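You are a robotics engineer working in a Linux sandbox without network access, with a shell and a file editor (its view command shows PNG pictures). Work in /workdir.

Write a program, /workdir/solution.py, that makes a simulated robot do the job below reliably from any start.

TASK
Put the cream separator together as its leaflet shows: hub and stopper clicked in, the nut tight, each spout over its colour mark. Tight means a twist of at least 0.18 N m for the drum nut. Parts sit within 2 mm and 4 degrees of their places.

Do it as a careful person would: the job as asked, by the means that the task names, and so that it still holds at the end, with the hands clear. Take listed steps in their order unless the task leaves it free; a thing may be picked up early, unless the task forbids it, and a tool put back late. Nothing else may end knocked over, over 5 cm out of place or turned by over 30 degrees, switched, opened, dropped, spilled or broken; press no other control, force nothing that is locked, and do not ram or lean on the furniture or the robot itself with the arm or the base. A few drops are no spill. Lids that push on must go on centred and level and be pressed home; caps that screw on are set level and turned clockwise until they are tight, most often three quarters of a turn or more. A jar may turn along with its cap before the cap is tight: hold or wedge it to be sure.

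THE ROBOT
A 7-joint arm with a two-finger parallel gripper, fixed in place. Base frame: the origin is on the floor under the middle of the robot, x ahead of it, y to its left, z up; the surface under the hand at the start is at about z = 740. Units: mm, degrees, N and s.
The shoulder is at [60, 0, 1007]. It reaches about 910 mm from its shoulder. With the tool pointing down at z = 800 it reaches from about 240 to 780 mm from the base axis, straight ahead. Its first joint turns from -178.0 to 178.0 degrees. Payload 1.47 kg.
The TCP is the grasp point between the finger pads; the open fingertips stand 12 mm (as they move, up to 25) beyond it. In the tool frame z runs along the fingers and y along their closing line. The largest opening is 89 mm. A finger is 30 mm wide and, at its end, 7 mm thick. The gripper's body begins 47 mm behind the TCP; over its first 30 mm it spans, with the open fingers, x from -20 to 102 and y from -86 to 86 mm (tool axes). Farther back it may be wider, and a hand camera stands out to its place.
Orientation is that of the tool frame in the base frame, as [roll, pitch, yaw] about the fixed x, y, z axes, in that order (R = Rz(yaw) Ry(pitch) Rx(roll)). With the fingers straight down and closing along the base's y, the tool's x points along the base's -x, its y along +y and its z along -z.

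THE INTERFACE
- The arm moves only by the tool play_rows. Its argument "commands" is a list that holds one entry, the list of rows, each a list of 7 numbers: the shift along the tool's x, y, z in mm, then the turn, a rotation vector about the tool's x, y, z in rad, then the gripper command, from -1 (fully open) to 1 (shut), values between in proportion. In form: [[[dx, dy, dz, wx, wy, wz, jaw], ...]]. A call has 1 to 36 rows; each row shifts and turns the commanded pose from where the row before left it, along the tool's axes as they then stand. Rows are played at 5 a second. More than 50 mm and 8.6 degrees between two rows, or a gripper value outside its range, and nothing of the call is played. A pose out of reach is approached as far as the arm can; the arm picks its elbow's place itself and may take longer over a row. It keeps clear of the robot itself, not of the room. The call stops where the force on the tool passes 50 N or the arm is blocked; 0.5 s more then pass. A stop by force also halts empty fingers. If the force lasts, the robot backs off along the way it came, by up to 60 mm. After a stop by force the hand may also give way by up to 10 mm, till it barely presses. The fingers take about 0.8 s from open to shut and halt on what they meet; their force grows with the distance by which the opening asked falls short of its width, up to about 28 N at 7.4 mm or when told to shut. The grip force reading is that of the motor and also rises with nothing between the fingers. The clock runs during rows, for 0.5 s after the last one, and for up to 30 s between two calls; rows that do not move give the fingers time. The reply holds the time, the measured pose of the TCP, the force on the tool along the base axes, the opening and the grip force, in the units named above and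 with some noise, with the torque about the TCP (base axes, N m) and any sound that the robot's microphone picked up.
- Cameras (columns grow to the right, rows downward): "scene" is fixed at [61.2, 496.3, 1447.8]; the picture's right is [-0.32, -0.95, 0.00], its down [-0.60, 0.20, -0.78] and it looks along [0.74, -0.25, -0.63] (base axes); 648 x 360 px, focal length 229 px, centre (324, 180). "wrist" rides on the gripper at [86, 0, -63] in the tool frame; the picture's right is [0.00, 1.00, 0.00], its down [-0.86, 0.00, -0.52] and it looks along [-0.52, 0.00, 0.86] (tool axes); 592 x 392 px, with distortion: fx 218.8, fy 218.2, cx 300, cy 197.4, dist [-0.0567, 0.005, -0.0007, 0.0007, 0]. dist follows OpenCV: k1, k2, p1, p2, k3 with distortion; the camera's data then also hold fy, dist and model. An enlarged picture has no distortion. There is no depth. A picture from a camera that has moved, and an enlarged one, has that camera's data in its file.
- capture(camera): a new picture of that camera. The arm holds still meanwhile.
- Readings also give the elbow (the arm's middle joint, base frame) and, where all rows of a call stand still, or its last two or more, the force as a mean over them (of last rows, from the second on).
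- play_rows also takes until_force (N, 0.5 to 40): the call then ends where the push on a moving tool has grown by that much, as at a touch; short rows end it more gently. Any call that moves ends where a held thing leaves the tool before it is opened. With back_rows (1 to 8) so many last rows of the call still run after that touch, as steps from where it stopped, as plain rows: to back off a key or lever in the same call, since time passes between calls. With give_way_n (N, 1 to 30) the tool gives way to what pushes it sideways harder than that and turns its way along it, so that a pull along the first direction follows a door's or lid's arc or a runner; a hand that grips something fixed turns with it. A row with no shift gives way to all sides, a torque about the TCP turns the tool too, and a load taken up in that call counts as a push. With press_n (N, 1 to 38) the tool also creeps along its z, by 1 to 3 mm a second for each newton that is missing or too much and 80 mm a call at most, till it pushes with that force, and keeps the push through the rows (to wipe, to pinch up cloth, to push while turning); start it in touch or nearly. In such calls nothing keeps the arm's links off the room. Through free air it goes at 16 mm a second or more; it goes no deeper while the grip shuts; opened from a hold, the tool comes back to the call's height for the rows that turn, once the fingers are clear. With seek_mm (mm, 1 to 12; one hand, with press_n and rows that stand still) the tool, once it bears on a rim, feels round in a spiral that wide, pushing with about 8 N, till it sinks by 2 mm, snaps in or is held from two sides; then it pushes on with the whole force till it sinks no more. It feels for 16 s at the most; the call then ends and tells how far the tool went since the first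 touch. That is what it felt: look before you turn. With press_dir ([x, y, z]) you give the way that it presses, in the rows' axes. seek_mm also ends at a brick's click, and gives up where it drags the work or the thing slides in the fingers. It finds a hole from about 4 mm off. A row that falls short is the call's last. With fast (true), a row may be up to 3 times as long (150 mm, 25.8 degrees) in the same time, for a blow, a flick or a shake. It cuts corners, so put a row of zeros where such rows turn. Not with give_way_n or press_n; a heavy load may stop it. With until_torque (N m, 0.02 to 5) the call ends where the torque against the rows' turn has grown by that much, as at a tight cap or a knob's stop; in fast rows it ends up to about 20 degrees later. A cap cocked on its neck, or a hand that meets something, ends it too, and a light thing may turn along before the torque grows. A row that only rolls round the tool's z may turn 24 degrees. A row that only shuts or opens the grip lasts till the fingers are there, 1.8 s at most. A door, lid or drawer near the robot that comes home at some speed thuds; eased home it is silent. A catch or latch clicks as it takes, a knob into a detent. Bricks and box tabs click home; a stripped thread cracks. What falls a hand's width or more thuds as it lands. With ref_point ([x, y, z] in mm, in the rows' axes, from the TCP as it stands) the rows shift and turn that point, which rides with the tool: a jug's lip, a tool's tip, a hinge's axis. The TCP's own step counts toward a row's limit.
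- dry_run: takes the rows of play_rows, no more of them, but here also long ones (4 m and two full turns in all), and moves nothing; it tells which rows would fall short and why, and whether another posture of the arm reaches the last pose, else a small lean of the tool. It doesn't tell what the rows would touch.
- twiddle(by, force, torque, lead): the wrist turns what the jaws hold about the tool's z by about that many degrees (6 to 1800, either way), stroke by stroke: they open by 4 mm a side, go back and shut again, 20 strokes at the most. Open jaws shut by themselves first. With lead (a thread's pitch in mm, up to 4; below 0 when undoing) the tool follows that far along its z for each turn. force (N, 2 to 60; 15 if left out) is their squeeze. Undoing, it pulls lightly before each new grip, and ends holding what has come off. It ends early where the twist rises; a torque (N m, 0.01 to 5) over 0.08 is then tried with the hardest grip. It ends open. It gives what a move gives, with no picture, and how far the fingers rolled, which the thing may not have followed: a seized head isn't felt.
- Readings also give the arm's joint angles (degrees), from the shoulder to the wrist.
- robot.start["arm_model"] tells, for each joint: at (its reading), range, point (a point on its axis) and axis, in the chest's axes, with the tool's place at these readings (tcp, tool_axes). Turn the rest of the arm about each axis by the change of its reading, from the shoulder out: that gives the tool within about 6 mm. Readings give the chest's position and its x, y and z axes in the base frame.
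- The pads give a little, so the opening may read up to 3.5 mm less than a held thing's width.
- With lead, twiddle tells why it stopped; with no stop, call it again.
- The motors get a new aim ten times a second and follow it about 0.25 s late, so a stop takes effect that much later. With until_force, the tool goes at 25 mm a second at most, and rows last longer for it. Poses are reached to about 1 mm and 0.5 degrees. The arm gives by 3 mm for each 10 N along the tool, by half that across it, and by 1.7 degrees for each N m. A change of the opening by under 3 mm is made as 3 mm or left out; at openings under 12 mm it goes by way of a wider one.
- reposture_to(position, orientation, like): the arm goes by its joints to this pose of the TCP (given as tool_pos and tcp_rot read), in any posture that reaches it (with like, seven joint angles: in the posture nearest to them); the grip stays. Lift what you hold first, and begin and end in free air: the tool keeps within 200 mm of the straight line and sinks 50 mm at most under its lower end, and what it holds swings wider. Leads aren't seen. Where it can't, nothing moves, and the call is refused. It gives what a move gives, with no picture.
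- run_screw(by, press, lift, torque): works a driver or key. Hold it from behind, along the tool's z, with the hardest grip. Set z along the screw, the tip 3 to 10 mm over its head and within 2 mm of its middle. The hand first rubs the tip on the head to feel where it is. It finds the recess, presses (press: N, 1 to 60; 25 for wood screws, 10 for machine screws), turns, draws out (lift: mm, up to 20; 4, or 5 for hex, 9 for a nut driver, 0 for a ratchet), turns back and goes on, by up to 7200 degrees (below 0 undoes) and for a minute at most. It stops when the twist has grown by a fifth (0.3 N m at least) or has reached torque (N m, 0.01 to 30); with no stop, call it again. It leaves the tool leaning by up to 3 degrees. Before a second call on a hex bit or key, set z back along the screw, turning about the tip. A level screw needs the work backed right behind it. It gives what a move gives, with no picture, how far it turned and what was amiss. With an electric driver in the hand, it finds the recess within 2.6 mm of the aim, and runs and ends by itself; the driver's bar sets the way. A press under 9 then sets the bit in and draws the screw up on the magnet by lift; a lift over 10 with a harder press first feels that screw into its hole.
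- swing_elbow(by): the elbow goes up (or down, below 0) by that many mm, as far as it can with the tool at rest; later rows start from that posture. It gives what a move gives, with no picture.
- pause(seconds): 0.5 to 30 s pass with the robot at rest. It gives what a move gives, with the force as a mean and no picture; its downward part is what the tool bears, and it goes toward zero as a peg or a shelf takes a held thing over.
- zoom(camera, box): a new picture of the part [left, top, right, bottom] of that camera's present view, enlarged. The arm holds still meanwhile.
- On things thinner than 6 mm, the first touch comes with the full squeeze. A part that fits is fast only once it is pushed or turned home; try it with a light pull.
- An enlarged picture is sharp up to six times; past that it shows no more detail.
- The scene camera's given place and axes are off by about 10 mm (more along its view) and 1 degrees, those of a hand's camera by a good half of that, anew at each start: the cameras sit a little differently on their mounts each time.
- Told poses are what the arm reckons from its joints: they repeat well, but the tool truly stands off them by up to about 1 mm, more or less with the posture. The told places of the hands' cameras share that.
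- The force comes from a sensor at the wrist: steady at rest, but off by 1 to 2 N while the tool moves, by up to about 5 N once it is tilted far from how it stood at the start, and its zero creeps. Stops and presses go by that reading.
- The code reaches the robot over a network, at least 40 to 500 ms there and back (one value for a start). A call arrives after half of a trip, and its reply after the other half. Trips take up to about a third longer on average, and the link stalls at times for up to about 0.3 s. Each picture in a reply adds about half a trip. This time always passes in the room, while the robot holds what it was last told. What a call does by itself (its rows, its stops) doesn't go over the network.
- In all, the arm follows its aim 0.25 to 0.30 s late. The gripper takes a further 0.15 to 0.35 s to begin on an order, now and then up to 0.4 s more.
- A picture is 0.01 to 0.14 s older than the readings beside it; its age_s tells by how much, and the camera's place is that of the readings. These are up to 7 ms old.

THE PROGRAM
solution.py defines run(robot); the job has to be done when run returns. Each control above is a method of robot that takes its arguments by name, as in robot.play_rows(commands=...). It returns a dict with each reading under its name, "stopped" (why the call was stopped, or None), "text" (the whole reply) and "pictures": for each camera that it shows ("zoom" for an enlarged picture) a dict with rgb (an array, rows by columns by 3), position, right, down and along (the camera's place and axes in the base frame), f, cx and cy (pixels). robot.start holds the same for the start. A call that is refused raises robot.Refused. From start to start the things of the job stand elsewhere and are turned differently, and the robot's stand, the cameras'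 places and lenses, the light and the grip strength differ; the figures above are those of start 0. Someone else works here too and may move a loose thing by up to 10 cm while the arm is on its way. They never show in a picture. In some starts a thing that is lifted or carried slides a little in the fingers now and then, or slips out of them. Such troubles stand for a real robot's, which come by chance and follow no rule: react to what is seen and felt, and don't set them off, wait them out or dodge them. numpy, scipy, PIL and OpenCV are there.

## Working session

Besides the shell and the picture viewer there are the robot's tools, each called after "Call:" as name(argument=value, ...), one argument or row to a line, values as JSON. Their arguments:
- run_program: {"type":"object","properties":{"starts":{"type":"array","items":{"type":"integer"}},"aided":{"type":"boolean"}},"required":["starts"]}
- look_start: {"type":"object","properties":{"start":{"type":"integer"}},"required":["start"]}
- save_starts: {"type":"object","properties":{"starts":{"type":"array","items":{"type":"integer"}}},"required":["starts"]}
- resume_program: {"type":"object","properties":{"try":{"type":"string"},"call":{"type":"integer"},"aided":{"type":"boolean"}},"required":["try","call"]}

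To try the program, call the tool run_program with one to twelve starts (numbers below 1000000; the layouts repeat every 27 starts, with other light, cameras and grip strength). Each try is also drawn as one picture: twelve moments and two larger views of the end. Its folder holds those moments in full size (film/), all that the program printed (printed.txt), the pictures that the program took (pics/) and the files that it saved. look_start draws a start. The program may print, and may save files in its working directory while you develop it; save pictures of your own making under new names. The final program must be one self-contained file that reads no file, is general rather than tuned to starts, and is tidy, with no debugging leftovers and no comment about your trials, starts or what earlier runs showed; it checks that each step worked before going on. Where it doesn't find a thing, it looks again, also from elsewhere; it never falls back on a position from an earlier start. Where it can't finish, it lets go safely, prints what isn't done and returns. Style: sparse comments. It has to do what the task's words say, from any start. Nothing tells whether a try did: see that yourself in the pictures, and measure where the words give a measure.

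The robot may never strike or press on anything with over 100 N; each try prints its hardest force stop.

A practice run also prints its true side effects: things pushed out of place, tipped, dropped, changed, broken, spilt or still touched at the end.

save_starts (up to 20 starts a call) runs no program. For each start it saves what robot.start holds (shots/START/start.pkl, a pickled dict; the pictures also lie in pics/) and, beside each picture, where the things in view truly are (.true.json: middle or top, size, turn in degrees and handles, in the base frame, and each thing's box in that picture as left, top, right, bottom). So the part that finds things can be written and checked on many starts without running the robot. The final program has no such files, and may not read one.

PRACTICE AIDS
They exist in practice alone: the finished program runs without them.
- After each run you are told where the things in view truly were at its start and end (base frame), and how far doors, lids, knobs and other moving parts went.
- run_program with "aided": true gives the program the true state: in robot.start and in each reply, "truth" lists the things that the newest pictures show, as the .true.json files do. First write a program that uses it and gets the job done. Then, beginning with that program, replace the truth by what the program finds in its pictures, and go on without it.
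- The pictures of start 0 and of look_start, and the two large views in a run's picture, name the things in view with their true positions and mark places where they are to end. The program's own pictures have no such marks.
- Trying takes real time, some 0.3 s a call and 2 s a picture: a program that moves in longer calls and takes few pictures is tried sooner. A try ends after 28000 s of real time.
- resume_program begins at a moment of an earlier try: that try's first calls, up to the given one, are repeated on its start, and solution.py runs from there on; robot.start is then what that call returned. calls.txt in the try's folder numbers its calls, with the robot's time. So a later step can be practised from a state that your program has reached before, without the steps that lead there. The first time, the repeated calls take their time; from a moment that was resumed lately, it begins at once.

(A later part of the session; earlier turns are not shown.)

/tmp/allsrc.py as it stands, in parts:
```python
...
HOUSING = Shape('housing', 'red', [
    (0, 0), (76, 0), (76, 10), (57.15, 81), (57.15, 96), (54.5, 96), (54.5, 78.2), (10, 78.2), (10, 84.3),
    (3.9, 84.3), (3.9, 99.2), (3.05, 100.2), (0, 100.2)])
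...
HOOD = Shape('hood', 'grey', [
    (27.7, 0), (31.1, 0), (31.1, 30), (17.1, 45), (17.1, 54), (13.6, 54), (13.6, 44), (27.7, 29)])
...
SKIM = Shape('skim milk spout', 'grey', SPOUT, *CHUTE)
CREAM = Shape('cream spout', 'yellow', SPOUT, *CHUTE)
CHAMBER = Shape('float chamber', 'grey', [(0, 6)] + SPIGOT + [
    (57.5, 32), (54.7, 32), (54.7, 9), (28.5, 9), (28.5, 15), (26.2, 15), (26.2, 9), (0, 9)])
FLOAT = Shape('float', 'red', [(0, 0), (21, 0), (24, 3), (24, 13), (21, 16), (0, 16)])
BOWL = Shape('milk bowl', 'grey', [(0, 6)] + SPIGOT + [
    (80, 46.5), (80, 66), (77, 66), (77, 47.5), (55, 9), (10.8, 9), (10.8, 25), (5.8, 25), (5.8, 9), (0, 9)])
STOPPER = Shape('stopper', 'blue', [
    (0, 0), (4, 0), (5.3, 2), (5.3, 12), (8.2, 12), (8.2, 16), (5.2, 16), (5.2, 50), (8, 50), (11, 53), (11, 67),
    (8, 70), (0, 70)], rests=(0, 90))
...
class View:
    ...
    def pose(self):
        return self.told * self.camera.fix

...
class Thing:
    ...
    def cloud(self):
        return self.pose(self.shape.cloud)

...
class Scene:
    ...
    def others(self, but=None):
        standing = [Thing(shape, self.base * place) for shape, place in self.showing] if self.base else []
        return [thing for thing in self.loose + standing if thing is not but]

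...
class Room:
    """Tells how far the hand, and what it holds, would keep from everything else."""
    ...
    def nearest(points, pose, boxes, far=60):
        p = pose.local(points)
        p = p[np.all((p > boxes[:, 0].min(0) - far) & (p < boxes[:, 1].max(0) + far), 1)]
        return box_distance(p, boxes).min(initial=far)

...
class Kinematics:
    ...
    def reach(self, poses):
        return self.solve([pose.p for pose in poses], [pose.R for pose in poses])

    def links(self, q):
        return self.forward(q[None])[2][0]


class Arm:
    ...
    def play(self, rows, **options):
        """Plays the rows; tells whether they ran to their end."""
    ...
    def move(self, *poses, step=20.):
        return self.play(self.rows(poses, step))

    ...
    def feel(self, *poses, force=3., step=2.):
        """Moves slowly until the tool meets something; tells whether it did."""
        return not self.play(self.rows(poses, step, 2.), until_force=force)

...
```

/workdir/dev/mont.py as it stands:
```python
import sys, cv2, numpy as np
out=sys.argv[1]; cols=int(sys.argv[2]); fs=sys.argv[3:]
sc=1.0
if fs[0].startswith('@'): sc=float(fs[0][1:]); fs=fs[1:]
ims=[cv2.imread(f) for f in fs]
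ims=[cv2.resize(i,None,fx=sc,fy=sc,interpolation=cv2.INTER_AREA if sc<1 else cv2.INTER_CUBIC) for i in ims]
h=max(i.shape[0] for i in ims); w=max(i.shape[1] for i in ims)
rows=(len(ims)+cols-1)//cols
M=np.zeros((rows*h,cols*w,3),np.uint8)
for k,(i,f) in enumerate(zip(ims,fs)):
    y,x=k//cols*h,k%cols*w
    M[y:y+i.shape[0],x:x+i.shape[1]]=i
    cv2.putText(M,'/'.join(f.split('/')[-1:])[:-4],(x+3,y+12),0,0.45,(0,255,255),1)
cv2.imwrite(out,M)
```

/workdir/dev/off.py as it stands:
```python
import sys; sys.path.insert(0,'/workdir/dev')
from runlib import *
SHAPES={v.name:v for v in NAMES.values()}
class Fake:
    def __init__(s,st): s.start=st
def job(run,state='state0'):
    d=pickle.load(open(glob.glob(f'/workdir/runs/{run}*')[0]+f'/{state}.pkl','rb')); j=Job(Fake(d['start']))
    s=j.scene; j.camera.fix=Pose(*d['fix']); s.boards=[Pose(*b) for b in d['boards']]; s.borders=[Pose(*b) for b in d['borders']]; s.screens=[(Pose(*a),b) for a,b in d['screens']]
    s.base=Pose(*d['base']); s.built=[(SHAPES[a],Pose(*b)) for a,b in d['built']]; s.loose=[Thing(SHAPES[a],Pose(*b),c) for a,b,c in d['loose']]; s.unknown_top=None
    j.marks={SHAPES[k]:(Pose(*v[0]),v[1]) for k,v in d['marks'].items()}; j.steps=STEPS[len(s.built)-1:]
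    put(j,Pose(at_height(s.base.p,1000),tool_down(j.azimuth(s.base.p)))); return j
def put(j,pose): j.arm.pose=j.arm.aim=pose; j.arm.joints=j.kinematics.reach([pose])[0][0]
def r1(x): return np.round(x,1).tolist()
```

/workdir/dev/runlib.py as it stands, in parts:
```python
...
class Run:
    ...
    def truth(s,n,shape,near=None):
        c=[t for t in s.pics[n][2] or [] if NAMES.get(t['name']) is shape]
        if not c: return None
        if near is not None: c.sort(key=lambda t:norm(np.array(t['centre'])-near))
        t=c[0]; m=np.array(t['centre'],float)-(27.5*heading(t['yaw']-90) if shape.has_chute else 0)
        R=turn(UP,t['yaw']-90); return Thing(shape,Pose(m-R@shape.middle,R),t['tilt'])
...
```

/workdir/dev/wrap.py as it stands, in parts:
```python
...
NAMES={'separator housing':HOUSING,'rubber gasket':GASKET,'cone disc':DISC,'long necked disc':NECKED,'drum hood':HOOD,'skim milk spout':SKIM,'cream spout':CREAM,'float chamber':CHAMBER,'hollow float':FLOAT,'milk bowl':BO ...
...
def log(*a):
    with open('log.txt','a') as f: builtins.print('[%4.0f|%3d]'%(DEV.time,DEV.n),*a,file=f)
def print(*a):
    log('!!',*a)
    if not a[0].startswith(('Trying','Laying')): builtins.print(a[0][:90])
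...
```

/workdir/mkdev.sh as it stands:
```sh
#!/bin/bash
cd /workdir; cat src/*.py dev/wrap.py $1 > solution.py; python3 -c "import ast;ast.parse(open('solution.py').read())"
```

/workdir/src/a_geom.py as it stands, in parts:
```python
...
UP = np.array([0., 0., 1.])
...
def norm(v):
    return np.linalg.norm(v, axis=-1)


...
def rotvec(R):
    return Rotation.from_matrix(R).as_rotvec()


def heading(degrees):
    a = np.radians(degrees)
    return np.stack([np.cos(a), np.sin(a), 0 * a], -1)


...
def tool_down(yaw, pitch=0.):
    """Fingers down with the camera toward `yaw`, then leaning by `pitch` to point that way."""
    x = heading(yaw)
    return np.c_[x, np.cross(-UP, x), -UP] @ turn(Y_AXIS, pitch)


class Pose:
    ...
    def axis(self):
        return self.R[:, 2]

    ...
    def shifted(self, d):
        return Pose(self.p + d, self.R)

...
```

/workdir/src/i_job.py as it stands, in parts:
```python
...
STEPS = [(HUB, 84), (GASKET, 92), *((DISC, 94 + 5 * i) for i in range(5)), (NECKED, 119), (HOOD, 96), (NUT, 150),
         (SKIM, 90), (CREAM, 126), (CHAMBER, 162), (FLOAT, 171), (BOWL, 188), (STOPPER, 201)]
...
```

View /workdir/runs/038_start1/film.png

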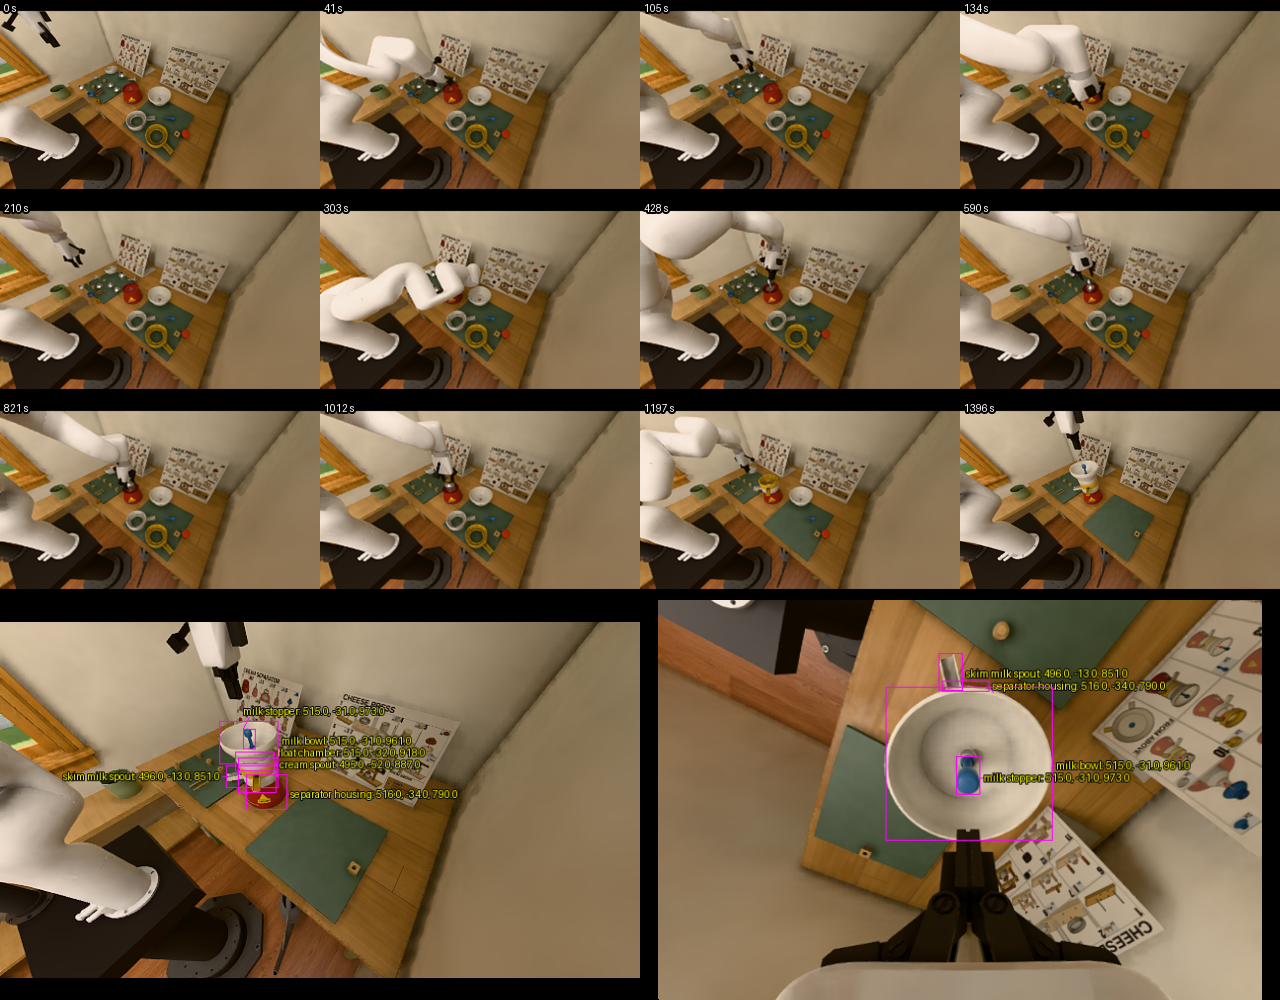

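```bash
cd /workdir; cat > dev/drift.py <<'EOF'
from off import *
import sys
for name in sys.argv[1:]:
    r=Run(name); last=None; print(name); H=None
    for n in sorted(r.pics):
        tr=r.pics[n][2] or []; h=[t for t in tr if t['name']=='separator housing']
        if h: H=np.array(h[0]['centre'])
        if H is None: continue
        row={}
        for t in tr:
            sh=NAMES.get(t['name'])
            if sh in (HOOD,SKIM,CREAM,CHAMBER,FLOAT,BOWL,STOPPER):
                m=np.array(t['centre'],float)-(27.5*heading(t['yaw']-90) if sh.has_chute else 0); d=m-H
                z=dict(STEPS)[sh]+sh.height/2-50
                if norm(d[:2])<12 and abs(d[2]-z)<8: row[sh.name[:7]]='%+.0f%+.0f%s'%(d[0],d[1],'/%+d'%round(d[2]-z) if abs(d[2]-z)>.6 else '')+('t%d'%t['tilt'] if t['tilt'] else '')
        if row and row!=last: print(' ',n,' '.join('%s %s'%kv for kv in row.items())); last=row
EOF
./py dev/drift.py 038_start20 038_start1 038_start3; dev/lg 038_start20 340 600 | grep -v "tower True"
```

```text
038_start20
  300 hood -2+0
  324 hood +0+0
  390 hood +0+0 skim mi -2-2
  414 hood +0+0 skim mi -2-2 cream s -1-1
  435 hood +0+0 skim mi -2-2 cream s -2-1 float c -2-1
  454 hood +0+0 skim mi -2-2 cream s -2-1 float c -2-1 float -3-3
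  469 hood +0+0 skim mi -2-2 cream s -3-1 float c -3-2
  476 hood +0+0 skim mi -2-2 cream s -3-1 float c -3-2 float -5-1
  495 hood +0+0 skim mi -2-1 cream s -3-1 float c -4-1
  502 hood +0+0 skim mi -2-1 cream s -3-1 float c -4-1 float -4-1
  523 hood +0+0 skim mi -2-1 cream s -3-1 float c -4-1 float -4-1 milk bo -4+0
  541 hood +0+0 skim mi -2-1 cream s -3-2 float c -4-2 float -4-2 milk bo -4-3
  563 hood +0+0 skim mi -2-1 cream s -3-2 float c -4-2 float -4-2 milk bo -4-2
038_start1
  339 hood +0+2
  383 hood -1+2
  403 hood -1+2 skim mi -1+1
  425 hood -1+2 skim mi -1+1 cream s -2+1
  447 hood -1+2 skim mi -1+1 cream s -2+1 float c -2+2
  465 hood -1+2 skim mi -1+1 cream s -2+1 float c -1+2 float -1+3
  486 hood -1+2 skim mi -1+1 cream s -2+1 float c -1+2 float -1+3 milk bo -1+3
038_start3
  325 hood +2-1
  371 hood +2+0
  424 hood +2+0 skim mi -0-2
  455 hood +2+0 skim mi -0-2 cream s -1-3
  471 hood +2+0 skim mi -0-2
  480 hood +2+0 skim mi -0-2 cream s -0-2
  500 hood +2+0 skim mi -0-2 cream s -0-1 float c -1-1
  532 hood +2+0 skim mi -0-2 cream s -0-1 float c +1+0
  556 hood +2+0 skim mi -0-2 cream s +1-1 float c +1+0
  580 hood +2+0 skim mi -0-2 cream s +1-0 float c +1+0
  603 hood +2+0 skim mi -0-2 cream s +1-0 float c +1+0 float +3-1
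  622 hood +2+0 skim mi -0-2 cream s +1-0 float c +1+0 float +3-1 milk bo +2+0
  642 hood +2+0 skim mi -0-2 cream s +1-0 float c +2-1 float +3-1 milk bo +3-1
[342] inspect True 0.84 [-1.6,-0.7,7.2] err [-1.4,-0.6,-2.4] tilt 7.0/0 views 1
[350] . twiddle 350 ['fingers rolled: 1010.0','strokes: 7'] [434.6,-27.7,920.4] F [0.2,-1.0,0.3] w 50.8
[351] . twiddle 351 ['fingers rolled: 940.0','strokes: 6'] [434.6,-27.8,917.2] F [0.0,-1.0,0.2] w 50.8
[352] . twiddle 352 the twist at the wrist rose to the torque asked for ['fingers rolled: 84.0','strokes: 3'] [434.5,-27.8,917.1] F [-0.2,-1
[356] twist True
[364] touch 162.0 +1.0
[365] == MOUNTED nut 150 call 365
[368] mark 137.1 rel -44.9
[368] plan skim milk spout cost 9.2 w 4.6 lean 24 tool tilt 24 [278.1,-228.7,802.5]
[372] confirm skim milk spout moved 0.2 0.82 err [-1.9,0.2,-0.0] tilt 0.0/0 yaw -0.0
[376] gripped w 4.8 short -0.5
[377] mark 137.1 rel -44.9
[379] held 0.59 shift [-0.7,0.5,-0.2] turn 1.9 err [-0.2,-0.3,-0.6] tilt 1.8/2 yaw 0.2
[381] held 0.63 shift [0.0,0.2,-0.2] turn 0.0 err [-0.8,-0.1,-0.5] tilt 0.2/0 yaw 2.4
[383] held 0.64 shift [-0.0,0.0,-0.1] turn 0.0 err [-0.5,-0.4,0.0] tilt 0.1/0 yaw 0.2
[385] held 0.70 shift [0.0,-0.2,0.2] turn 0.1 err [0.0,0.1,-0.3] tilt 0.4/1 yaw 0.1
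[387] lowered True [[-0.0,-0.1,-0.4]] F [-0.3,-1.0,0.6] w 4.8
[390] inspect True 0.65 [-1.2,-0.8,0.0] err [-0.4,-0.0,-0.6] tilt 0.0/0 yaw 1.1 views 1
[390] == MOUNTED skim milk spout 90 call 390
[394] mark 226.6 rel 44.6
[394] plan cream spout cost 3.5 w 4.6 lean 8 tool tilt 8 [379.8,-341.7,798.4]
[398] confirm cream spout moved 0.3 0.76 err [-1.6,0.2,-0.0] tilt 0.0/0 yaw 1.0
[402] gripped w 4.4 short 0.2
[403] mark 226.6 rel 44.6
[405] held 0.60 shift [-0.1,-0.4,0.2] turn 0.8 err [-1.0,0.3,-1.1] tilt 1.0/1 yaw -0.0
[407] held 0.67 shift [-0.0,0.1,0.0] turn 0.2 err [-0.4,-0.1,-0.8] tilt 0.2/1 yaw -0.4
[409] held 0.72 shift [0.1,-0.1,-0.1] turn 0.1 err [-0.4,0.1,-1.2] tilt 0.2/1 yaw -0.4
[411] lowered True [[1.1,-0.9,-0.2]] F [-0.3,-1.5,0.7] w 4.4
[414] inspect True 0.63 [-0.5,-0.4,0.0] err [-0.9,-0.0,-0.6] tilt 0.0/0 yaw 0.1 views 1
[414] == MOUNTED cream spout 126 call 414
[414] plan float chamber cost 2.1 w 4.6 lean 8 tool tilt 18 [558.8,327.0,795.7]
[417] confirm float chamber moved 4.5 0.60 err [-0.5,-0.1,-0.2] tilt 9.2/9
[417] plan float chamber cost 1.9 w 4.6 lean 8 tool tilt 12 [551.9,345.6,794.7]
[419] confirm float chamber moved 0.2 0.61 err [-0.5,-0.1,-0.3] tilt 9.2/9
[423] gripped w 4.4 short -1.1
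[426] held 0.61 shift [0.6,0.1,-0.3] turn 1.0 err [-1.3,0.0,-1.0] tilt 0.9/1
[428] held 0.68 shift [0.1,0.0,-0.2] turn 0.1 err [-1.7,-0.2,-0.3] tilt 0.2/0
[430] held 0.68 shift [-0.0,-0.0,0.1] turn 0.1 err [-0.8,-0.5,-1.0] tilt 0.3/0
[432] lowered True [[0.0,0.1,0.1]] F [-0.1,-1.3,0.7] w 4.4
[435] inspect True 0.76 [-1.7,-0.6,0.0] err [-1.5,-0.5,-0.6] tilt 0.0/0 views 1
[435] == MOUNTED float chamber 162 call 435
[435] plan float cost 2.7 w 48 lean 8 tool tilt 14 [474.5,-487.4,775.5]
[439] confirm float moved 1.2 0.75 err [-0.7,0.2,0.3] tilt 16.8/18
[443] gripped w 47.6 short 0.4
[447] held 0.62 shift [1.5,-0.3,1.3] turn 1.7 err [-1.1,0.2,-1.0] tilt 1.8/2
[449] held 0.71 shift [0.1,0.1,-0.2] turn 0.5 err [-1.2,0.1,-0.6] tilt 0.9/2
[451] lowered True [[1.6,-0.6,1.4]] F [-0.7,-1.7,1.4] w 47.6
[459] inspect False 0.77 [-2.9,-1.9,-0.0] err [-0.8,0.2,-0.6] tilt 0.0/0 views 2
[459] !! Trying again: the float does not sit right.
[459] plan float cost 6.5 w 48 lean 16 tool tilt 16 [430.4,-28.5,943.5]
[462] confirm float moved 0.8 0.81 err [-0.5,0.1,0.1] tilt 0.6/0
[466] gripped w 47.6 short 0.1
[469] held 0.73 shift [2.3,0.0,0.5] turn 0.2 err [-1.0,-0.9,0.3] tilt 0.4/0
[471] held 0.73 shift [-0.1,-0.0,0.1] turn 0.3 err [-1.1,-0.1,-0.6] tilt 0.4/1
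[473] lowered True [[-0.0,-0.2,-0.2]] F [-0.3,-1.3,0.8] w 47.2
[481] inspect False 0.76 [-3.4,0.7,0.0] err [-0.7,0.5,-0.6] tilt 0.0/0 views 2
[481] !! Trying again: the float does not sit right.
[481] plan float cost 6.6 w 48 lean 32 tool tilt 32 [429.9,-25.4,944.8]
[485] confirm float moved 4.9 0.78 err [-0.6,0.5,-0.8] tilt 1.4/0
[485] plan float cost 6.3 w 48 lean 8 tool tilt 7 [430.0,-25.7,942.0]
[487] confirm float moved 0.7 0.81 err [-0.6,0.4,-0.6] tilt 1.3/0
[491] gripped w 47.6 short 0.6
[495] held 0.65 shift [-0.2,-0.1,1.2] turn 2.6 err [-1.3,0.1,-1.8] tilt 2.4/1
[497] held 0.75 shift [-1.0,-0.1,-0.2] turn 0.7 err [0.2,1.4,-1.8] tilt 0.7/1
[499] lowered True [[1.1,-0.2,-0.4]] F [-0.5,-1.3,0.8] w 47.2
[502] inspect True 0.77 [-2.4,-1.0,0.0] err [-1.5,-0.3,-0.6] tilt 0.0/0 views 1
[502] == MOUNTED float 171 call 502
[502] plan milk bowl cost 1.2 w 21.6 lean 4 tool tilt 17 [602.8,-206.0,780.5]
[505] confirm milk bowl moved 4.7 0.66 err [-0.9,-0.1,-0.4] tilt 9.3/9
[505] plan milk bowl cost 1.5 w 21.6 lean 4 tool tilt 12 [601.7,-206.3,785.3]
[507] confirm milk bowl moved 0.5 0.69 err [-0.9,-0.1,-0.4] tilt 9.2/9
[511] gripped w 22.0 short -0.3
[514] held 0.52 shift [0.2,0.0,0.1] turn 0.5 err [-0.6,0.2,-0.6] tilt 0.2/0
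[516] held 0.56 shift [0.1,-0.0,0.1] turn 0.2 err [-0.8,-0.3,-0.5] tilt 0.1/0
[516] tower False 0.00 [431.9,-27.3,739.4] err [-3.1,-0.3,-0.5] tilt 0.0/0
[518] held 0.50 shift [-0.0,0.0,-0.0] turn 0.1 err [-0.9,-0.5,-0.2] tilt 0.1/0
[520] lowered True [[0.1,-0.0,-0.4]] F [-0.2,-1.0,0.2] w 22.0
[523] tower False 0.00 [432.0,-27.4,739.4] err [-3.0,-0.4,-0.5] tilt 0.0/0
[523] inspect True 0.65 [-1.3,0.1,0.0] err [-0.3,-0.3,-0.6] tilt 0.0/0 views 1
[523] == MOUNTED milk bowl 188 call 523
[523] plan stopper cost 2.6 w 22 lean 72 tool tilt 13 [511.8,-259.1,780.9]
[526] confirm stopper moved 1.1 0.69 no truth
[530] gripped w 21.6 short -1.0
[534] held 0.71 shift [1.4,-0.2,1.6] turn 0.5 no truth
[536] held 0.67 shift [-0.6,0.0,0.5] turn 0.3 no truth
[538] lowered True [[0.1,-0.3,-2.1]] F [-0.1,-1.2,1.3] w 21.6
[541] tower False 0.24 [431.8,-27.4,739.4] err [-3.2,-0.4,-0.5] tilt 0.0/0
[546] tower False 0.24 [431.7,-27.5,739.4] err [-3.3,-0.5,-0.5] tilt 0.0/0
[546] inspect False 0.77 [-1.3,-2.5,-2.0] no truth views 2
[546] !! Trying again: the stopper does not sit right.
[546] plan stopper cost 1.5 w 22 lean 16 tool tilt 16 [432.5,-33.2,1017.5]
[549] confirm stopper moved 1.0 0.82 no truth
[553] gripped w 21.6 short 0.1
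[556] held 0.65 shift [0.4,0.5,-0.1] turn 1.5 no truth
[558] held 0.70 shift [-0.0,-0.1,0.8] turn 1.5 no truth
[560] lowered True [[0.5,-0.5,-1.9]] F [-0.7,-1.0,2.7] w 21.6
[563] inspect True 0.77 [-1.8,-0.8,-0.0] no truth views 1
[570] touch 271.0 -0.6
[592] . play_rows 592 ['heard: snap'] [431.0,-28.3,1033.4] F [-1.8,0.3,29.2] w 0.0
[594] == MOUNTED stopper 201 call 594
[594] !! The cream separator is put together.
[595] end,real 2714 s
```

```bash
cd /workdir; dev/lg 038_start1 76 125; dev/lg 038_start1 320 345;  dev/lg 038_start3 312 330; dev/lg 038_start20 288 326; python3 dev/mont.py /tmp/m.png 3 @0.55 runs/038_start1/o085_tower.jpg runs/038_start1/o087_tower.jpg runs/038_start3/o104_tower.jpg runs/038_start3/o384_tower.jpg runs/038_start3/o617_tower.jpg runs/038_start20/o546_tower.jpg
```

```text
[78] confirm hub moved 1.0 0.48 err [-0.6,0.0,-0.7] tilt 100.6/100
[82] gripped w 17.9 short -1.0
[85] held 0.60 shift [-0.7,0.3,-0.2] turn 2.5 err [-0.6,0.7,-0.1] tilt 2.4/1
[85] tower False 0.00 [515.6,-33.2,739.5] err [-0.4,0.8,-0.4] tilt 0.0/0
[87] tower True 0.19 [515.3,-33.1,739.5] err [-0.7,0.9,-0.4] tilt 0.0/0
[89] held 0.59 shift [0.3,0.1,-0.1] turn 0.2 err [-0.4,0.4,-0.3] tilt 0.2/1
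[89] tower False 0.00 [515.3,-33.1,739.5] err [-0.7,0.9,-0.4] tilt 0.0/0
[91] tower True 0.16 [515.1,-33.5,739.5] err [-0.9,0.5,-0.4] tilt 0.0/0
[93] held 0.59 shift [-0.2,0.1,0.1] turn 0.3 err [-0.0,0.3,-0.3] tilt 0.7/1
[93] tower False 0.00 [515.1,-33.5,739.5] err [-0.9,0.5,-0.4] tilt 0.0/0
[95] tower True 0.21 [515.3,-33.1,739.5] err [-0.7,0.9,-0.4] tilt 0.0/0
[97] held 0.60 shift [0.0,-0.3,0.0] turn 0.5 err [-0.7,0.5,-0.2] tilt 0.7/1
[97] tower False 0.00 [515.3,-33.1,739.5] err [-0.7,0.9,-0.4] tilt 0.0/0
[99] tower True 0.21 [515.3,-33.1,739.5] err [-0.7,0.9,-0.4] tilt 0.0/0
[100] held 0.63 shift [-0.4,0.1,0.2] turn 0.4 err [-0.7,1.3,-0.5] tilt 87.5/89
[106] . play_rows 106 stopped in row 8: the arm was blocked (forearm on something outside); [] [597.9,84.8,806.1] F [-1.5,1.4,0.4] w 25.8
[106] laid [575.1,124.0,790.0]
[106] !! Trying again: the hub lay badly in the fingers.
[106] plan hub cost 2.3 w 18 lean 16 tool tilt 16 [577.1,120.5,816.1]
[110] confirm hub moved 1.1 0.77 err [-0.4,1.2,-1.0] tilt 0.3/0
[114] gripped w 17.9 short -0.4
[117] held 0.59 shift [-0.2,0.2,-0.6] turn 0.5 err [-0.8,0.8,-1.3] tilt 0.6/0
[117] tower True 0.55 [515.5,-33.2,739.5] err [-0.5,0.8,-0.4] tilt 0.0/0
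[119] held 0.60 shift [0.2,-0.0,-0.1] turn 0.1 err [-0.1,0.3,-0.8] tilt 0.2/1
[119] tower True 0.54 [515.5,-33.1,739.5] err [-0.5,0.9,-0.4] tilt 0.0/0
[121] lowered True [[0.6,-0.4,1.7]] F [-0.9,0.6,0.5] w 17.9
[124] tower True 0.58 [515.5,-33.0,739.5] err [-0.5,1.0,-0.4] tilt 0.0/0
[124] inspect True 0.78 [-0.2,-0.6,0.0] err [0.2,0.4,-1.5] tilt 0.0/0 views 1
[320] search ['hood'] [('hood',[594.2,295.5,777.0],'0.75','err [0.2,0.5,-0.0] tilt 0.0/0')]
[320] plan hood cost 1.4 w 62 lean 4 tool tilt 4 [594.5,295.2,778.4]
[324] confirm hood moved 1.2 0.72 err [0.4,-0.0,-1.1] tilt 0.2/0
[328] gripped w 61.9 short 0.0
[331] held 0.67 shift [-0.3,0.3,-0.3] turn 0.2 err [-0.6,-0.3,-0.1] tilt 0.2/0
[331] tower True 0.43 [515.8,-33.1,739.5] err [-0.2,0.9,-0.4] tilt 0.0/0
[333] held 0.70 shift [-0.0,0.0,0.0] turn 0.0 err [-0.8,0.0,-1.3] tilt 0.3/0
[333] tower True 0.44 [515.6,-33.0,739.5] err [-0.4,1.0,-0.4] tilt 0.0/0
[336] lowered True [[0.5,1.1,-0.0]] F [-0.8,0.6,0.8] w 61.6
[339] tower True 0.54 [515.3,-33.1,739.5] err [-0.7,0.9,-0.4] tilt 0.0/0
[339] inspect True 0.70 [-0.3,1.3,-0.0] err [-0.9,0.2,-0.5] tilt 0.0/0 views 1
[339] == MOUNTED hood 96 call 339
[339] plan nut cost 5.2 w 34 lean 32 tool tilt 28 [325.1,138.0,776.9]
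[342] confirm nut moved 5.8 0.59 err [-0.0,1.2,-1.0] tilt 23.8/23
[342] plan nut cost 11.4 w 34 lean 36 tool tilt 20 [320.7,137.0,775.0]
[344] confirm nut moved 1.6 0.72 err [0.1,1.1,-1.4] tilt 23.6/23
[314] gripped w 61.1 short -0.2
[317] held 0.70 shift [1.1,-0.6,-0.4] turn 0.5 err [-0.1,-2.2,-0.6] tilt 0.6/1
[317] tower True 0.38 [421.9,379.4,739.1] err [0.9,-1.6,-0.8] tilt 0.0/0
[319] held 0.69 shift [0.1,0.0,-0.1] turn 0.0 err [0.1,-1.8,-0.7] tilt 0.2/0
[319] tower True 0.40 [421.7,379.4,739.1] err [0.7,-1.6,-0.8] tilt 0.0/0
[322] lowered True [[0.8,0.6,0.4]] F [-0.6,-0.1,1.6] w 61.1
[325] tower True 0.60 [421.6,379.2,739.1] err [0.6,-1.8,-0.8] tilt 0.0/0
[325] inspect True 0.78 [1.2,-0.5,0.0] err [-0.3,-1.3,-0.9] tilt 0.0/0 views 1
[325] == MOUNTED hood 96 call 325
[325] plan nut cost 11.6 w 34 lean 24 tool tilt 15 [238.5,322.9,770.6]
[328] confirm nut moved 5.1 0.77 err [-1.2,-1.9,-2.8] tilt 0.4/0
[328] plan nut cost 7.5 w 34 lean 16 tool tilt 16 [233.9,319.9,768.7]
[330] confirm nut moved 2.3 0.68 err [-0.0,-3.8,-2.3] tilt 0.5/0
[330] plan nut cost 4.6 w 34 lean 16 tool tilt 16 [234.8,318.1,769.2]
[289] gripped w 62.0 short -0.6
[292] held 0.73 shift [1.4,-0.0,-0.1] turn 0.2 err [-1.3,0.3,-0.3] tilt 0.3/0
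[292] tower True 0.43 [433.7,-27.2,739.4] err [-1.3,-0.2,-0.5] tilt 0.0/0
[294] held 0.74 shift [0.0,-0.1,-0.0] turn 0.1 err [-1.8,0.3,-0.7] tilt 0.4/0
[294] tower True 0.45 [433.6,-27.4,739.4] err [-1.4,-0.4,-0.5] tilt 0.0/0
[297] lowered True [[-1.2,0.3,-0.1]] F [0.2,-0.5,0.9] w 62.0
[300] tower True 0.59 [433.4,-27.4,739.4] err [-1.6,-0.4,-0.5] tilt 0.0/0
[303] tower True 0.57 [433.4,-27.4,739.4] err [-1.6,-0.4,-0.5] tilt 0.0/0
[305] tower True 0.60 [433.5,-27.4,739.4] err [-1.5,-0.4,-0.5] tilt 0.0/0
[305] inspect False 0.80 [-1.7,0.3,0.0] err [-1.2,-0.1,-0.6] tilt 0.0/0 views 2
[305] !! Trying again: the hood does not sit right.
[305] plan hood cost 2.0 w 62 lean 24 tool tilt 24 [433.9,-23.4,867.1]
[309] confirm hood moved 0.1 0.89 err [-1.2,-0.2,-0.7] tilt 0.2/0
[313] gripped w 61.2 short -0.1
[316] held 0.72 shift [0.6,-0.2,-0.3] turn 0.6 err [-1.4,-0.2,-1.1] tilt 0.7/1
[316] tower True 0.52 [433.0,-27.7,739.4] err [-2.0,-0.7,-0.5] tilt 0.0/0
[318] held 0.74 shift [0.1,-0.0,0.0] turn 0.1 err [-1.4,-0.2,-0.8] tilt 0.1/0
[318] tower True 0.55 [433.2,-27.6,739.4] err [-1.8,-0.6,-0.5] tilt 0.0/0
[321] lowered True [[1.5,-0.3,0.1]] F [-0.7,-0.4,0.9] w 61.2
[324] tower True 0.58 [433.5,-27.4,739.4] err [-1.5,-0.4,-0.5] tilt 0.0/0
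[324] inspect True 0.88 [0.5,0.6,-0.0] err [-1.0,0.2,-0.6] tilt 0.0/0 views 1
[324] == MOUNTED hood 96 call 324
[324] plan nut cost 12.2 w 34 lean 36 tool tilt 24 [282.0,57.0,776.9]
```

View /tmp/m.png

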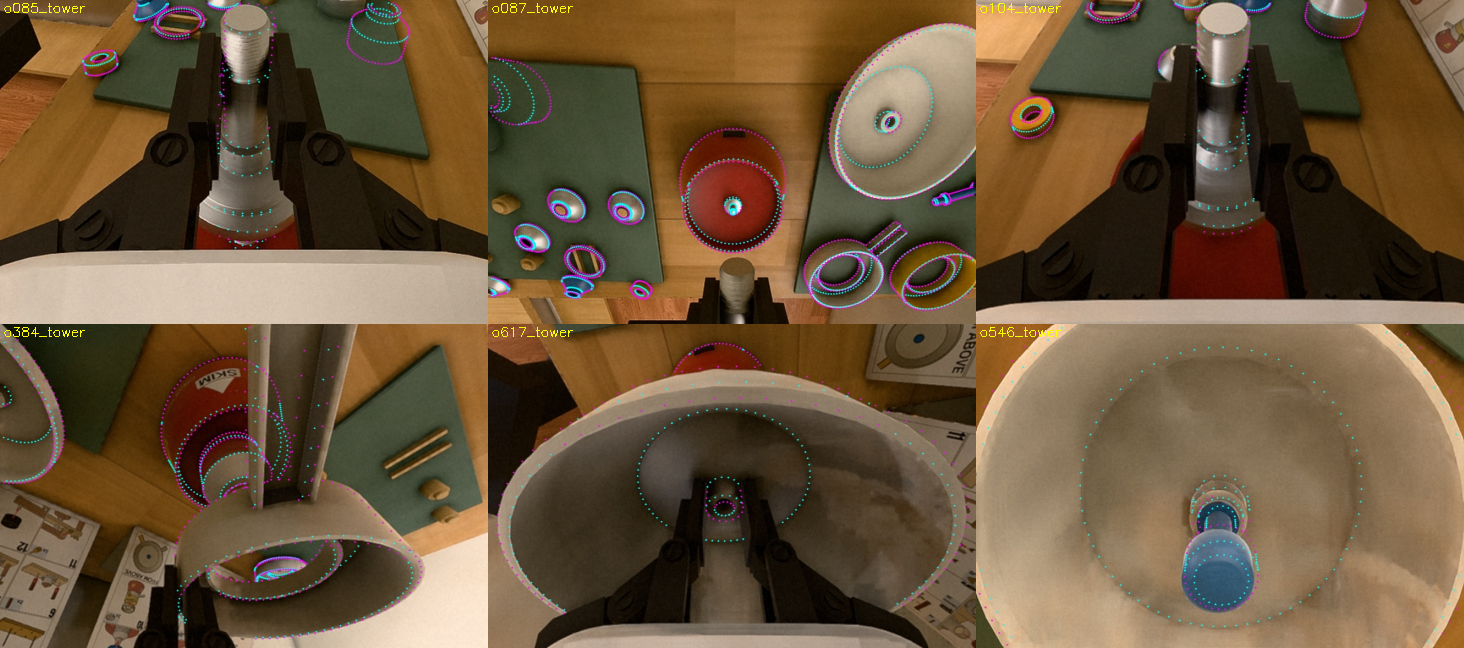

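```bash
cd /workdir; cat > /tmp/a.py <<'EOF'
from off import *
r=Run('038_start1'); j=job('038_start1')
for m in r.d['moves']:
    if 101<=m[0]<=107:
        T=Pose(m[6],m[7]); q=j.kinematics.reach([T])[0][0]; L=j.kinematics.links(q)
        fa=np.vstack([np.linspace(L[3],L[5],12),np.linspace(L[5],L[6],4)])
        print(m[0],m[1],r1(T.p),T.axis.round(2),np.degrees(q).round(),'L',L[3:].round().tolist())
        print('    ',sorted([(round(norm(t.cloud[:,None]-fa).min()),t.shape.name) for t in j.scene.others()])[:2],[round(Room.nearest(fa,*s,300)) for s in j.scene.screens[:3]])
print()
for name in ('038_start1','038_start3'):
  r=Run(name); mv=r.d['moves']
  for a,b in zip(mv,mv[1:]):
    if b[1]=='feel' and a[1]=='move' and b[4][2]<b[2][2]-8 and norm(b[4][:2]-r.truth(min(r.pics,key=lambda n:abs(n-60)),HOUSING).pose.p[:2])<70 if r.truth(min(r.pics,key=lambda n:abs(n-60)),HOUSING) else False:
        print(b[0],'before',r1((a[6]-a[4])[:2]),'after',r1((b[6]-b[4])),'rot',r1(np.degrees(rotvec(b[7]@b[5].T))),'drop',round(b[2][2]-b[6][2]),bool(b[9]))
EOF
./py /tmp/a.py; grep -A3 -E '^ *106' runs/038_start1/calls.txt | cut -c1-200; ls runs/038_start1/film
```

```text
102 move [583.2, 108.9, 864.5] [-0.5   0.87 -0.04] [ -12.   68.    0.   59.   60.  121. -136.] L [[344.0, -62.0, 1071.0], [659.0, -129.0, 929.0], [659.0, -129.0, 929.0], [657.0, -21.0, 871.0]]
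     [(92, 'housing'), (111, 'milk bowl')] [132, 160, 300]
103 feel [583.7, 108.5, 823.0] [-0.49  0.87 -0.05] [ -12.   73.    0.   55.   59.  120. -137.] L [[349.0, -62.0, 1040.0], [660.0, -129.0, 890.0], [660.0, -129.0, 890.0], [658.0, -21.0, 830.0]]
     [(80, 'milk bowl'), (85, 'housing')] [114, 143, 300]
104 feel [583.5, 108.9, 804.5] [-0.5   0.87 -0.04] [ -12.   77.    0.   52.   59.  120. -138.] L [[351.0, -62.0, 1023.0], [660.0, -128.0, 871.0], [660.0, -128.0, 871.0], [658.0, -21.0, 811.0]]
     [(63, 'milk bowl'), (80, 'housing')] [106, 135, 300]

28 before [0.2, 0.9] after [-0.1, 0.3, -0.2] rot [0.2, 0.1, -0.1] drop 16 False
118 before [-0.6, -0.4] after [-1.0, -0.1, -0.4] rot [0.0, 0.1, 0.0] drop 26 False
121 before [-0.9, -0.5] after [0.6, -0.4, 6.2] rot [-0.0, 0.0, -0.0] drop 26 True
129 before [-0.4, 0.1] after [-0.6, -0.1, -0.7] rot [0.2, -0.2, -0.1] drop 16 False
159 before [0.0, -0.8] after [-0.5, -1.0, -0.1] rot [0.0, -0.1, 0.0] drop 24 False
163 before [-0.2, 0.2] after [0.7, -1.0, 1.3] rot [0.2, 0.1, -0.0] drop 85 False
181 before [0.1, -0.1] after [0.9, -0.2, 32.7] rot [0.0, 0.0, -0.0] drop 47 True
188 before [-0.1, 0.6] after [-0.1, 0.3, -0.1] rot [-0.1, 0.2, -0.0] drop 61 False
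205 before [-0.0, 0.1] after [-0.1, -0.2, 20.8] rot [0.1, 0.0, 0.0] drop 54 True
212 before [-0.1, 0.5] after [0.0, 0.3, -0.9] rot [0.0, 0.0, -0.1] drop 57 False
226 before [0.1, -0.4] after [0.1, 0.7, 0.2] rot [-0.1, -0.2, -0.0] drop 24 False
229 before [0.7, 0.4] after [0.5, -0.0, 23.0] rot [0.1, -0.1, 0.0] drop 47 True
236 before [0.1, 0.5] after [-0.1, 0.8, -0.3] rot [-0.1, 0.0, -0.1] drop 51 False
251 before [-2.2, -0.8] after [0.8, -0.3, -0.3] rot [-0.0, 0.0, 0.1] drop 25 False
254 before [0.6, -0.0] after [0.4, -0.0, 0.4] rot [0.0, -0.0, 0.0] drop 64 False
261 before [0.1, -0.1] after [0.1, -0.1, -1.3] rot [-0.0, 0.1, 0.2] drop 47 False
276 before [-0.3, 0.0] after [0.2, 0.1, 0.8] rot [-0.2, -0.3, 0.1] drop 22 False
279 before [0.1, -0.0] after [0.0, -0.1, -0.0] rot [-0.3, -0.2, -0.1] drop 60 False
286 before [-0.7, -0.1] after [-0.2, 0.1, 0.4] rot [-0.0, -0.0, 0.0] drop 41 False
299 before [-0.1, 0.0] after [-0.3, -0.1, -0.4] rot [0.3, -0.0, 0.0] drop 26 False
302 before [0.4, 0.1] after [-1.2, -0.8, 1.4] rot [0.2, 0.0, -0.0] drop 53 False
309 before [-0.0, -0.5] after [0.1, -0.1, 0.5] rot [-0.2, 0.1, 0.1] drop 30 False
332 before [0.1, -0.2] after [0.3, -0.1, -0.7] rot [0.1, -0.1, -0.0] drop 26 False
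336 before [0.7, -0.2] after [0.5, 1.1, 4.0] rot [0.1, 0.0, 0.0] drop 80 True
352 before [0.4, 0.2] after [1.2, 0.4, 0.6] rot [0.0, -0.5, 0.1] drop 23 False
355 before [0.4, 0.0] after [0.6, -0.6, 10.8] rot [-0.0, 0.1, -0.1] drop 19 True
363 before [-0.3, -0.1] after [-0.1, 0.4, 0.2] rot [0.1, -0.1, 0.2] drop 10 False
395 before [1.2, 0.2] after [0.7, 0.1, -0.0] rot [0.3, -0.2, -0.4] drop 24 False
400 before [0.2, 0.2] after [0.4, 0.1, 2.2] rot [-0.3, 0.1, 0.1] drop 15 True
417 before [-1.1, -0.0] after [-0.5, 0.4, 0.2] rot [-0.1, -0.1, 0.2] drop 25 False
422 before [0.2, 0.4] after [-0.5, -0.5, 3.0] rot [-0.1, 0.0, -0.3] drop 16 True
439 before [0.3, -0.1] after [0.2, 0.0, -0.0] rot [0.1, -0.3, 0.1] drop 24 False
444 before [0.3, 0.1] after [0.9, 0.2, 2.5] rot [0.1, -0.1, 0.1] drop 15 True
459 before [0.4, 0.6] after [0.4, 0.1, -0.6] rot [0.0, 0.1, -0.0] drop 24 False
462 before [0.8, 0.3] after [0.8, 0.2, 4.8] rot [-0.1, 0.2, 0.0] drop 24 True
478 before [-0.0, -0.0] after [-0.4, 0.7, 0.1] rot [0.0, 0.2, -0.1] drop 25 False
483 before [-0.1, 0.2] after [0.2, 0.3, 2.8] rot [-0.0, 0.1, -0.0] drop 15 True
503 before [0.1, -1.1] after [-0.5, -0.4, 0.1] rot [0.2, -0.1, -0.1] drop 25 False
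506 before [0.1, -0.1] after [0.6, -0.1, 0.8] rot [-0.0, 0.0, 0.1] drop 29 False
515 before [-0.0, 0.4] after [0.1, 0.5, -0.5] rot [0.1, 0.1, 0.2] drop 16 False
28 before [0.3, -0.6] after [0.4, 0.3, -0.7] rot [-0.2, 0.2, -0.2] drop 29 False
31 before [0.7, -0.6] after [0.1, 0.4, -0.6] rot [0.3, -0.2, 0.0] drop 30 False
34 before [-0.6, -0.5] after [0.0, -0.2, -0.0] rot [-0.1, -0.0, -0.1] drop 30 False
109 before [0.3, -0.4] after [1.3, 1.2, -0.4] rot [0.1, 0.1, 0.0] drop 26 False
112 before [1.5, 0.9] after [0.1, 1.0, 18.6] rot [-0.3, 0.4, 0.3] drop 14 True
115 before [0.6, 0.3] after [0.6, -0.3, 6.5] rot [-0.1, 0.0, -0.2] drop 19 True
123 before [-0.5, 0.6] after [-0.5, 0.2, -0.1] rot [0.1, -0.2, 0.1] drop 15 False
151 before [0.4, 1.0] after [0.2, -0.2, -0.1] rot [0.2, 0.2, 0.1] drop 26 False
155 before [0.4, 0.3] after [-0.7, -1.3, 2.5] rot [-0.1, 0.2, -0.0] drop 84 True
176 before [-0.2, 0.7] after [0.6, 0.4, 16.6] rot [-0.1, 0.1, 0.0] drop 63 True
183 before [0.3, 0.2] after [0.2, 0.3, 0.6] rot [0.1, -0.1, -0.2] drop 62 False
197 before [-0.7, 0.1] after [-0.4, -0.3, 0.3] rot [0.3, 0.0, 0.0] drop 25 False
200 before [-0.5, -0.2] after [0.2, 0.6, 27.2] rot [-0.1, -0.1, 0.0] drop 48 True
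207 before [0.5, -0.6] after [-0.1, -0.2, 1.0] rot [-0.2, -0.1, -0.3] drop 55 False
221 before [0.5, -1.3] after [0.4, -0.2, -1.6] rot [0.5, -0.1, 0.0] drop 25 False
224 before [0.3, -0.3] after [0.3, 0.1, 24.1] rot [-0.0, 0.1, -0.0] drop 44 True
231 before [0.1, -0.4] after [0.0, -0.2, -0.3] rot [-0.2, 0.1, -0.1] drop 51 False
245 before [0.4, -0.5] after [-0.5, 0.4, -1.2] rot [-0.2, 0.0, 0.1] drop 24 False
248 before [-0.3, 0.2] after [0.2, 0.2, 19.0] rot [-0.1, -0.0, 0.0] drop 44 True
255 before [0.6, -0.3] after [-0.2, -0.3, -1.0] rot [0.1, 0.1, -0.2] drop 47 False
271 before [-1.0, -1.3] after [-1.1, -0.8, 1.0] rot [-0.1, -0.0, -0.0] drop 25 False
274 before [0.3, -0.8] after [-0.3, -0.3, 12.4] rot [0.1, 0.1, -0.0] drop 48 True
281 before [0.2, 0.0] after [0.3, 0.0, 0.3] rot [-0.2, -0.3, -0.2] drop 41 False
294 before [0.1, -1.3] after [-0.3, 0.3, -0.7] rot [-0.1, 0.1, 0.1] drop 24 False
297 before [-0.0, -0.5] after [0.3, 0.8, 7.9] rot [0.1, 0.2, 0.0] drop 46 True
302 before [0.0, 0.0] after [0.2, -0.6, -0.5] rot [0.0, 0.0, 0.1] drop 11 False
304 before [-0.4, -0.3] after [-0.0, 0.2, -0.1] rot [0.0, 0.0, 0.1] drop 30 False
318 before [-0.1, -0.6] after [-0.2, 0.2, 0.3] rot [-0.1, -0.0, -0.0] drop 25 False
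322 before [0.2, 0.2] after [0.8, 0.6, 4.4] rot [-0.0, -0.0, 0.1] drop 80 True
340 before [0.5, -0.9] after [0.3, -0.3, -0.5] rot [0.3, 0.3, -0.0] drop 26 False
343 before [-0.0, -0.4] after [-0.1, -0.0, 14.4] rot [0.2, 0.2, 0.0] drop 14 True
349 before [0.4, -0.2] after [-0.1, -0.6, 0.4] rot [0.0, 0.1, -0.2] drop 9 False
351 before [-0.3, -0.3] after [-0.6, -0.3, -0.2] rot [-0.0, -0.1, -0.2] drop 10 False
416 before [0.5, 0.1] after [-0.3, 0.0, -0.4] rot [-0.1, 0.0, -0.3] drop 24 False
421 before [-0.1, -0.6] after [-0.0, 0.1, 3.0] rot [0.1, 0.2, 0.2] drop 14 True
447 before [1.1, -0.7] after [0.6, -0.5, 0.8] rot [-0.3, 0.0, 0.1] drop 24 False
452 before [0.0, -0.2] after [-0.1, 0.0, 3.1] rot [0.1, -0.0, 0.2] drop 15 True
463 before [0.2, 0.4] after [0.1, -0.2, -0.6] rot [-0.1, -0.2, -0.1] drop 20 False
472 before [0.1, -0.4] after [0.6, -0.3, 0.0] rot [0.2, -0.2, -0.1] drop 25 False
477 before [0.1, -0.1] after [0.2, 0.5, 2.8] rot [0.1, -0.1, -0.0] drop 14 True
492 before [0.8, -0.1] after [0.6, -0.4, 0.1] rot [-0.1, -0.1, 0.1] drop 24 False
497 before [0.2, 0.1] after [0.2, 0.3, 3.1] rot [0.2, -0.0, 0.1] drop 14 True
513 before [-0.5, 0.9] after [0.1, -0.0, 0.3] rot [0.0, -0.1, 0.0] drop 25 False
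516 before [0.8, 0.1] after [-0.0, 0.3, 7.1] rot [0.2, -0.0, 0.0] drop 21 True
519 before [0.4, -0.7] after [0.4, -0.6, 7.2] rot [0.1, -0.1, 0.0] drop 4 True
522 before [-0.5, 0.7] after [-0.4, 0.5, 7.5] rot [-0.3, 0.2, 0.0] drop 4 True
525 before [-0.1, -0.9] after [0.2, -0.7, 7.1] rot [0.3, -0.2, 0.0] drop 4 True
528 before [0.1, 1.0] after [-1.0, 0.4, 6.5] rot [0.0, 0.4, 0.0] drop 5 True
534 before [0.0, -0.8] after [1.0, -0.8, 7.2] rot [-0.1, -0.3, 0.1] drop 22 True
537 before [-0.1, 0.4] after [-0.4, 0.2, 6.9] rot [-0.1, -0.3, 0.1] drop 4 True
540 before [-0.6, -0.4] after [0.5, -0.2, 7.0] rot [0.2, 0.4, -0.4] drop 4 True
543 before [-0.6, 0.4] after [-0.1, 0.4, 7.1] rot [-0.1, -0.3, 0.1] drop 4 True
546 before [0.2, -0.2] after [0.1, -0.4, 7.0] rot [-0.1, -0.3, 0.1] drop 4 True
549 before [-0.5, 0.0] after [0.4, 0.2, 6.5] rot [0.1, 0.0, 0.1] drop 5 True
552 before [0.1, 0.3] after [0.0, 0.3, 7.0] rot [0.1, 0.0, 0.1] drop 3 True
558 before [0.1, -0.1] after [0.3, -0.3, 6.7] rot [-0.1, 0.3, -0.0] drop 21 True
561 before [0.1, 0.3] after [0.3, 0.5, 6.5] rot [0.1, -0.2, 0.0] drop 4 True
564 before [-0.6, 0.2] after [-0.2, 0.2, 6.6] rot [0.1, -0.2, 0.0] drop 4 True
567 before [-0.2, -0.0] after [0.1, 0.2, 6.9] rot [-0.1, 0.3, -0.5] drop 4 True
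570 before [-0.9, 0.2] after [-0.1, 0.4, 6.2] rot [0.1, -0.2, 0.0] drop 4 True
573 before [-0.7, -0.5] after [-0.2, -0.9, 5.6] rot [0.1, -0.2, 0.0] drop 5 True
576 before [0.0, 0.7] after [-0.1, 0.6, 6.7] rot [-0.1, 0.2, -0.1] drop 3 True
595 before [-0.9, -0.5] after [0.5, -1.2, -0.3] rot [-0.0, -0.0, 0.1] drop 12 False
600 before [0.4, -0.6] after [0.1, -0.0, 4.7] rot [0.0, 0.1, 0.0] drop 24 True
614 before [0.8, 0.1] after [0.4, -0.0, -0.6] rot [0.2, 0.2, -0.0] drop 26 False
619 before [-0.4, 0.3] after [-0.4, 0.2, 3.1] rot [-0.2, -0.1, 0.0] drop 14 True
634 before [-1.2, -1.0] after [-0.7, -0.3, -0.8] rot [-0.0, -0.0, 0.0] drop 30 False
639 before [-0.3, -1.0] after [-0.6, -0.1, 8.4] rot [0.0, -0.0, -0.1] drop 19 True
648 before [-0.0, -0.1] after [0.1, -0.2, -0.0] rot [0.0, -0.2, 0.2] drop 15 False
106 313.5 s play_rows
107 317.2 s play_rows
108 322.2 s play_rows
109 323.9 s play_rows
00_0s.png
01_41s.png
02_105s.png
03_134s.png
04_210s.png
05_303s.png
06_428s.png
07_590s.png
08_821s.png
09_1012s.png
10_1197s.png
11_1396s.png
```

```bash
cd /workdir; cat > /tmp/tw.py <<'EOF'
def tweak(j):
    def go():
        a=j.arm
        for p,yaw,pitch in (((430,0,950),0,0),((400,300,930),120,20),((520,-100,960),-60,0)):
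            T=Pose(p,tool_down(yaw,pitch))
            for mode in ('zero','full','pos','pos.6','updown'):
                a.move(T.shifted(UP*25)); a.feel(T,step=4.); out=[r1(a.pose.p-T.p)]
                for k in range(6):
                    e=(T.p-a.pose.p)@a.pose.R; w=rotvec(a.pose.R.T@T.R)
                    if mode=='zero': row=[0]*6
                    elif mode=='full': row=[*e,*w]
                    elif mode=='pos': row=[*e,0,0,0]
                    elif mode=='pos.6': row=[*(.6*e),0,0,0]
                    else: row=[*((T.p-a.pose.p)*[1,1,0]-UP*.7)@a.pose.R,0,0,0]
                    a.play([[*row,a.jaw]]); out.append(r1(a.pose.p-T.p))
                log(mode,' '.join('%+.1f%+.1f%+.1f'%tuple(o) for o in out),r1(np.degrees(rotvec(a.pose.R.T@T.R))))
    j.assemble=go
EOF
./mkdev.sh /tmp/tw.py
```

```text
(no output)
```

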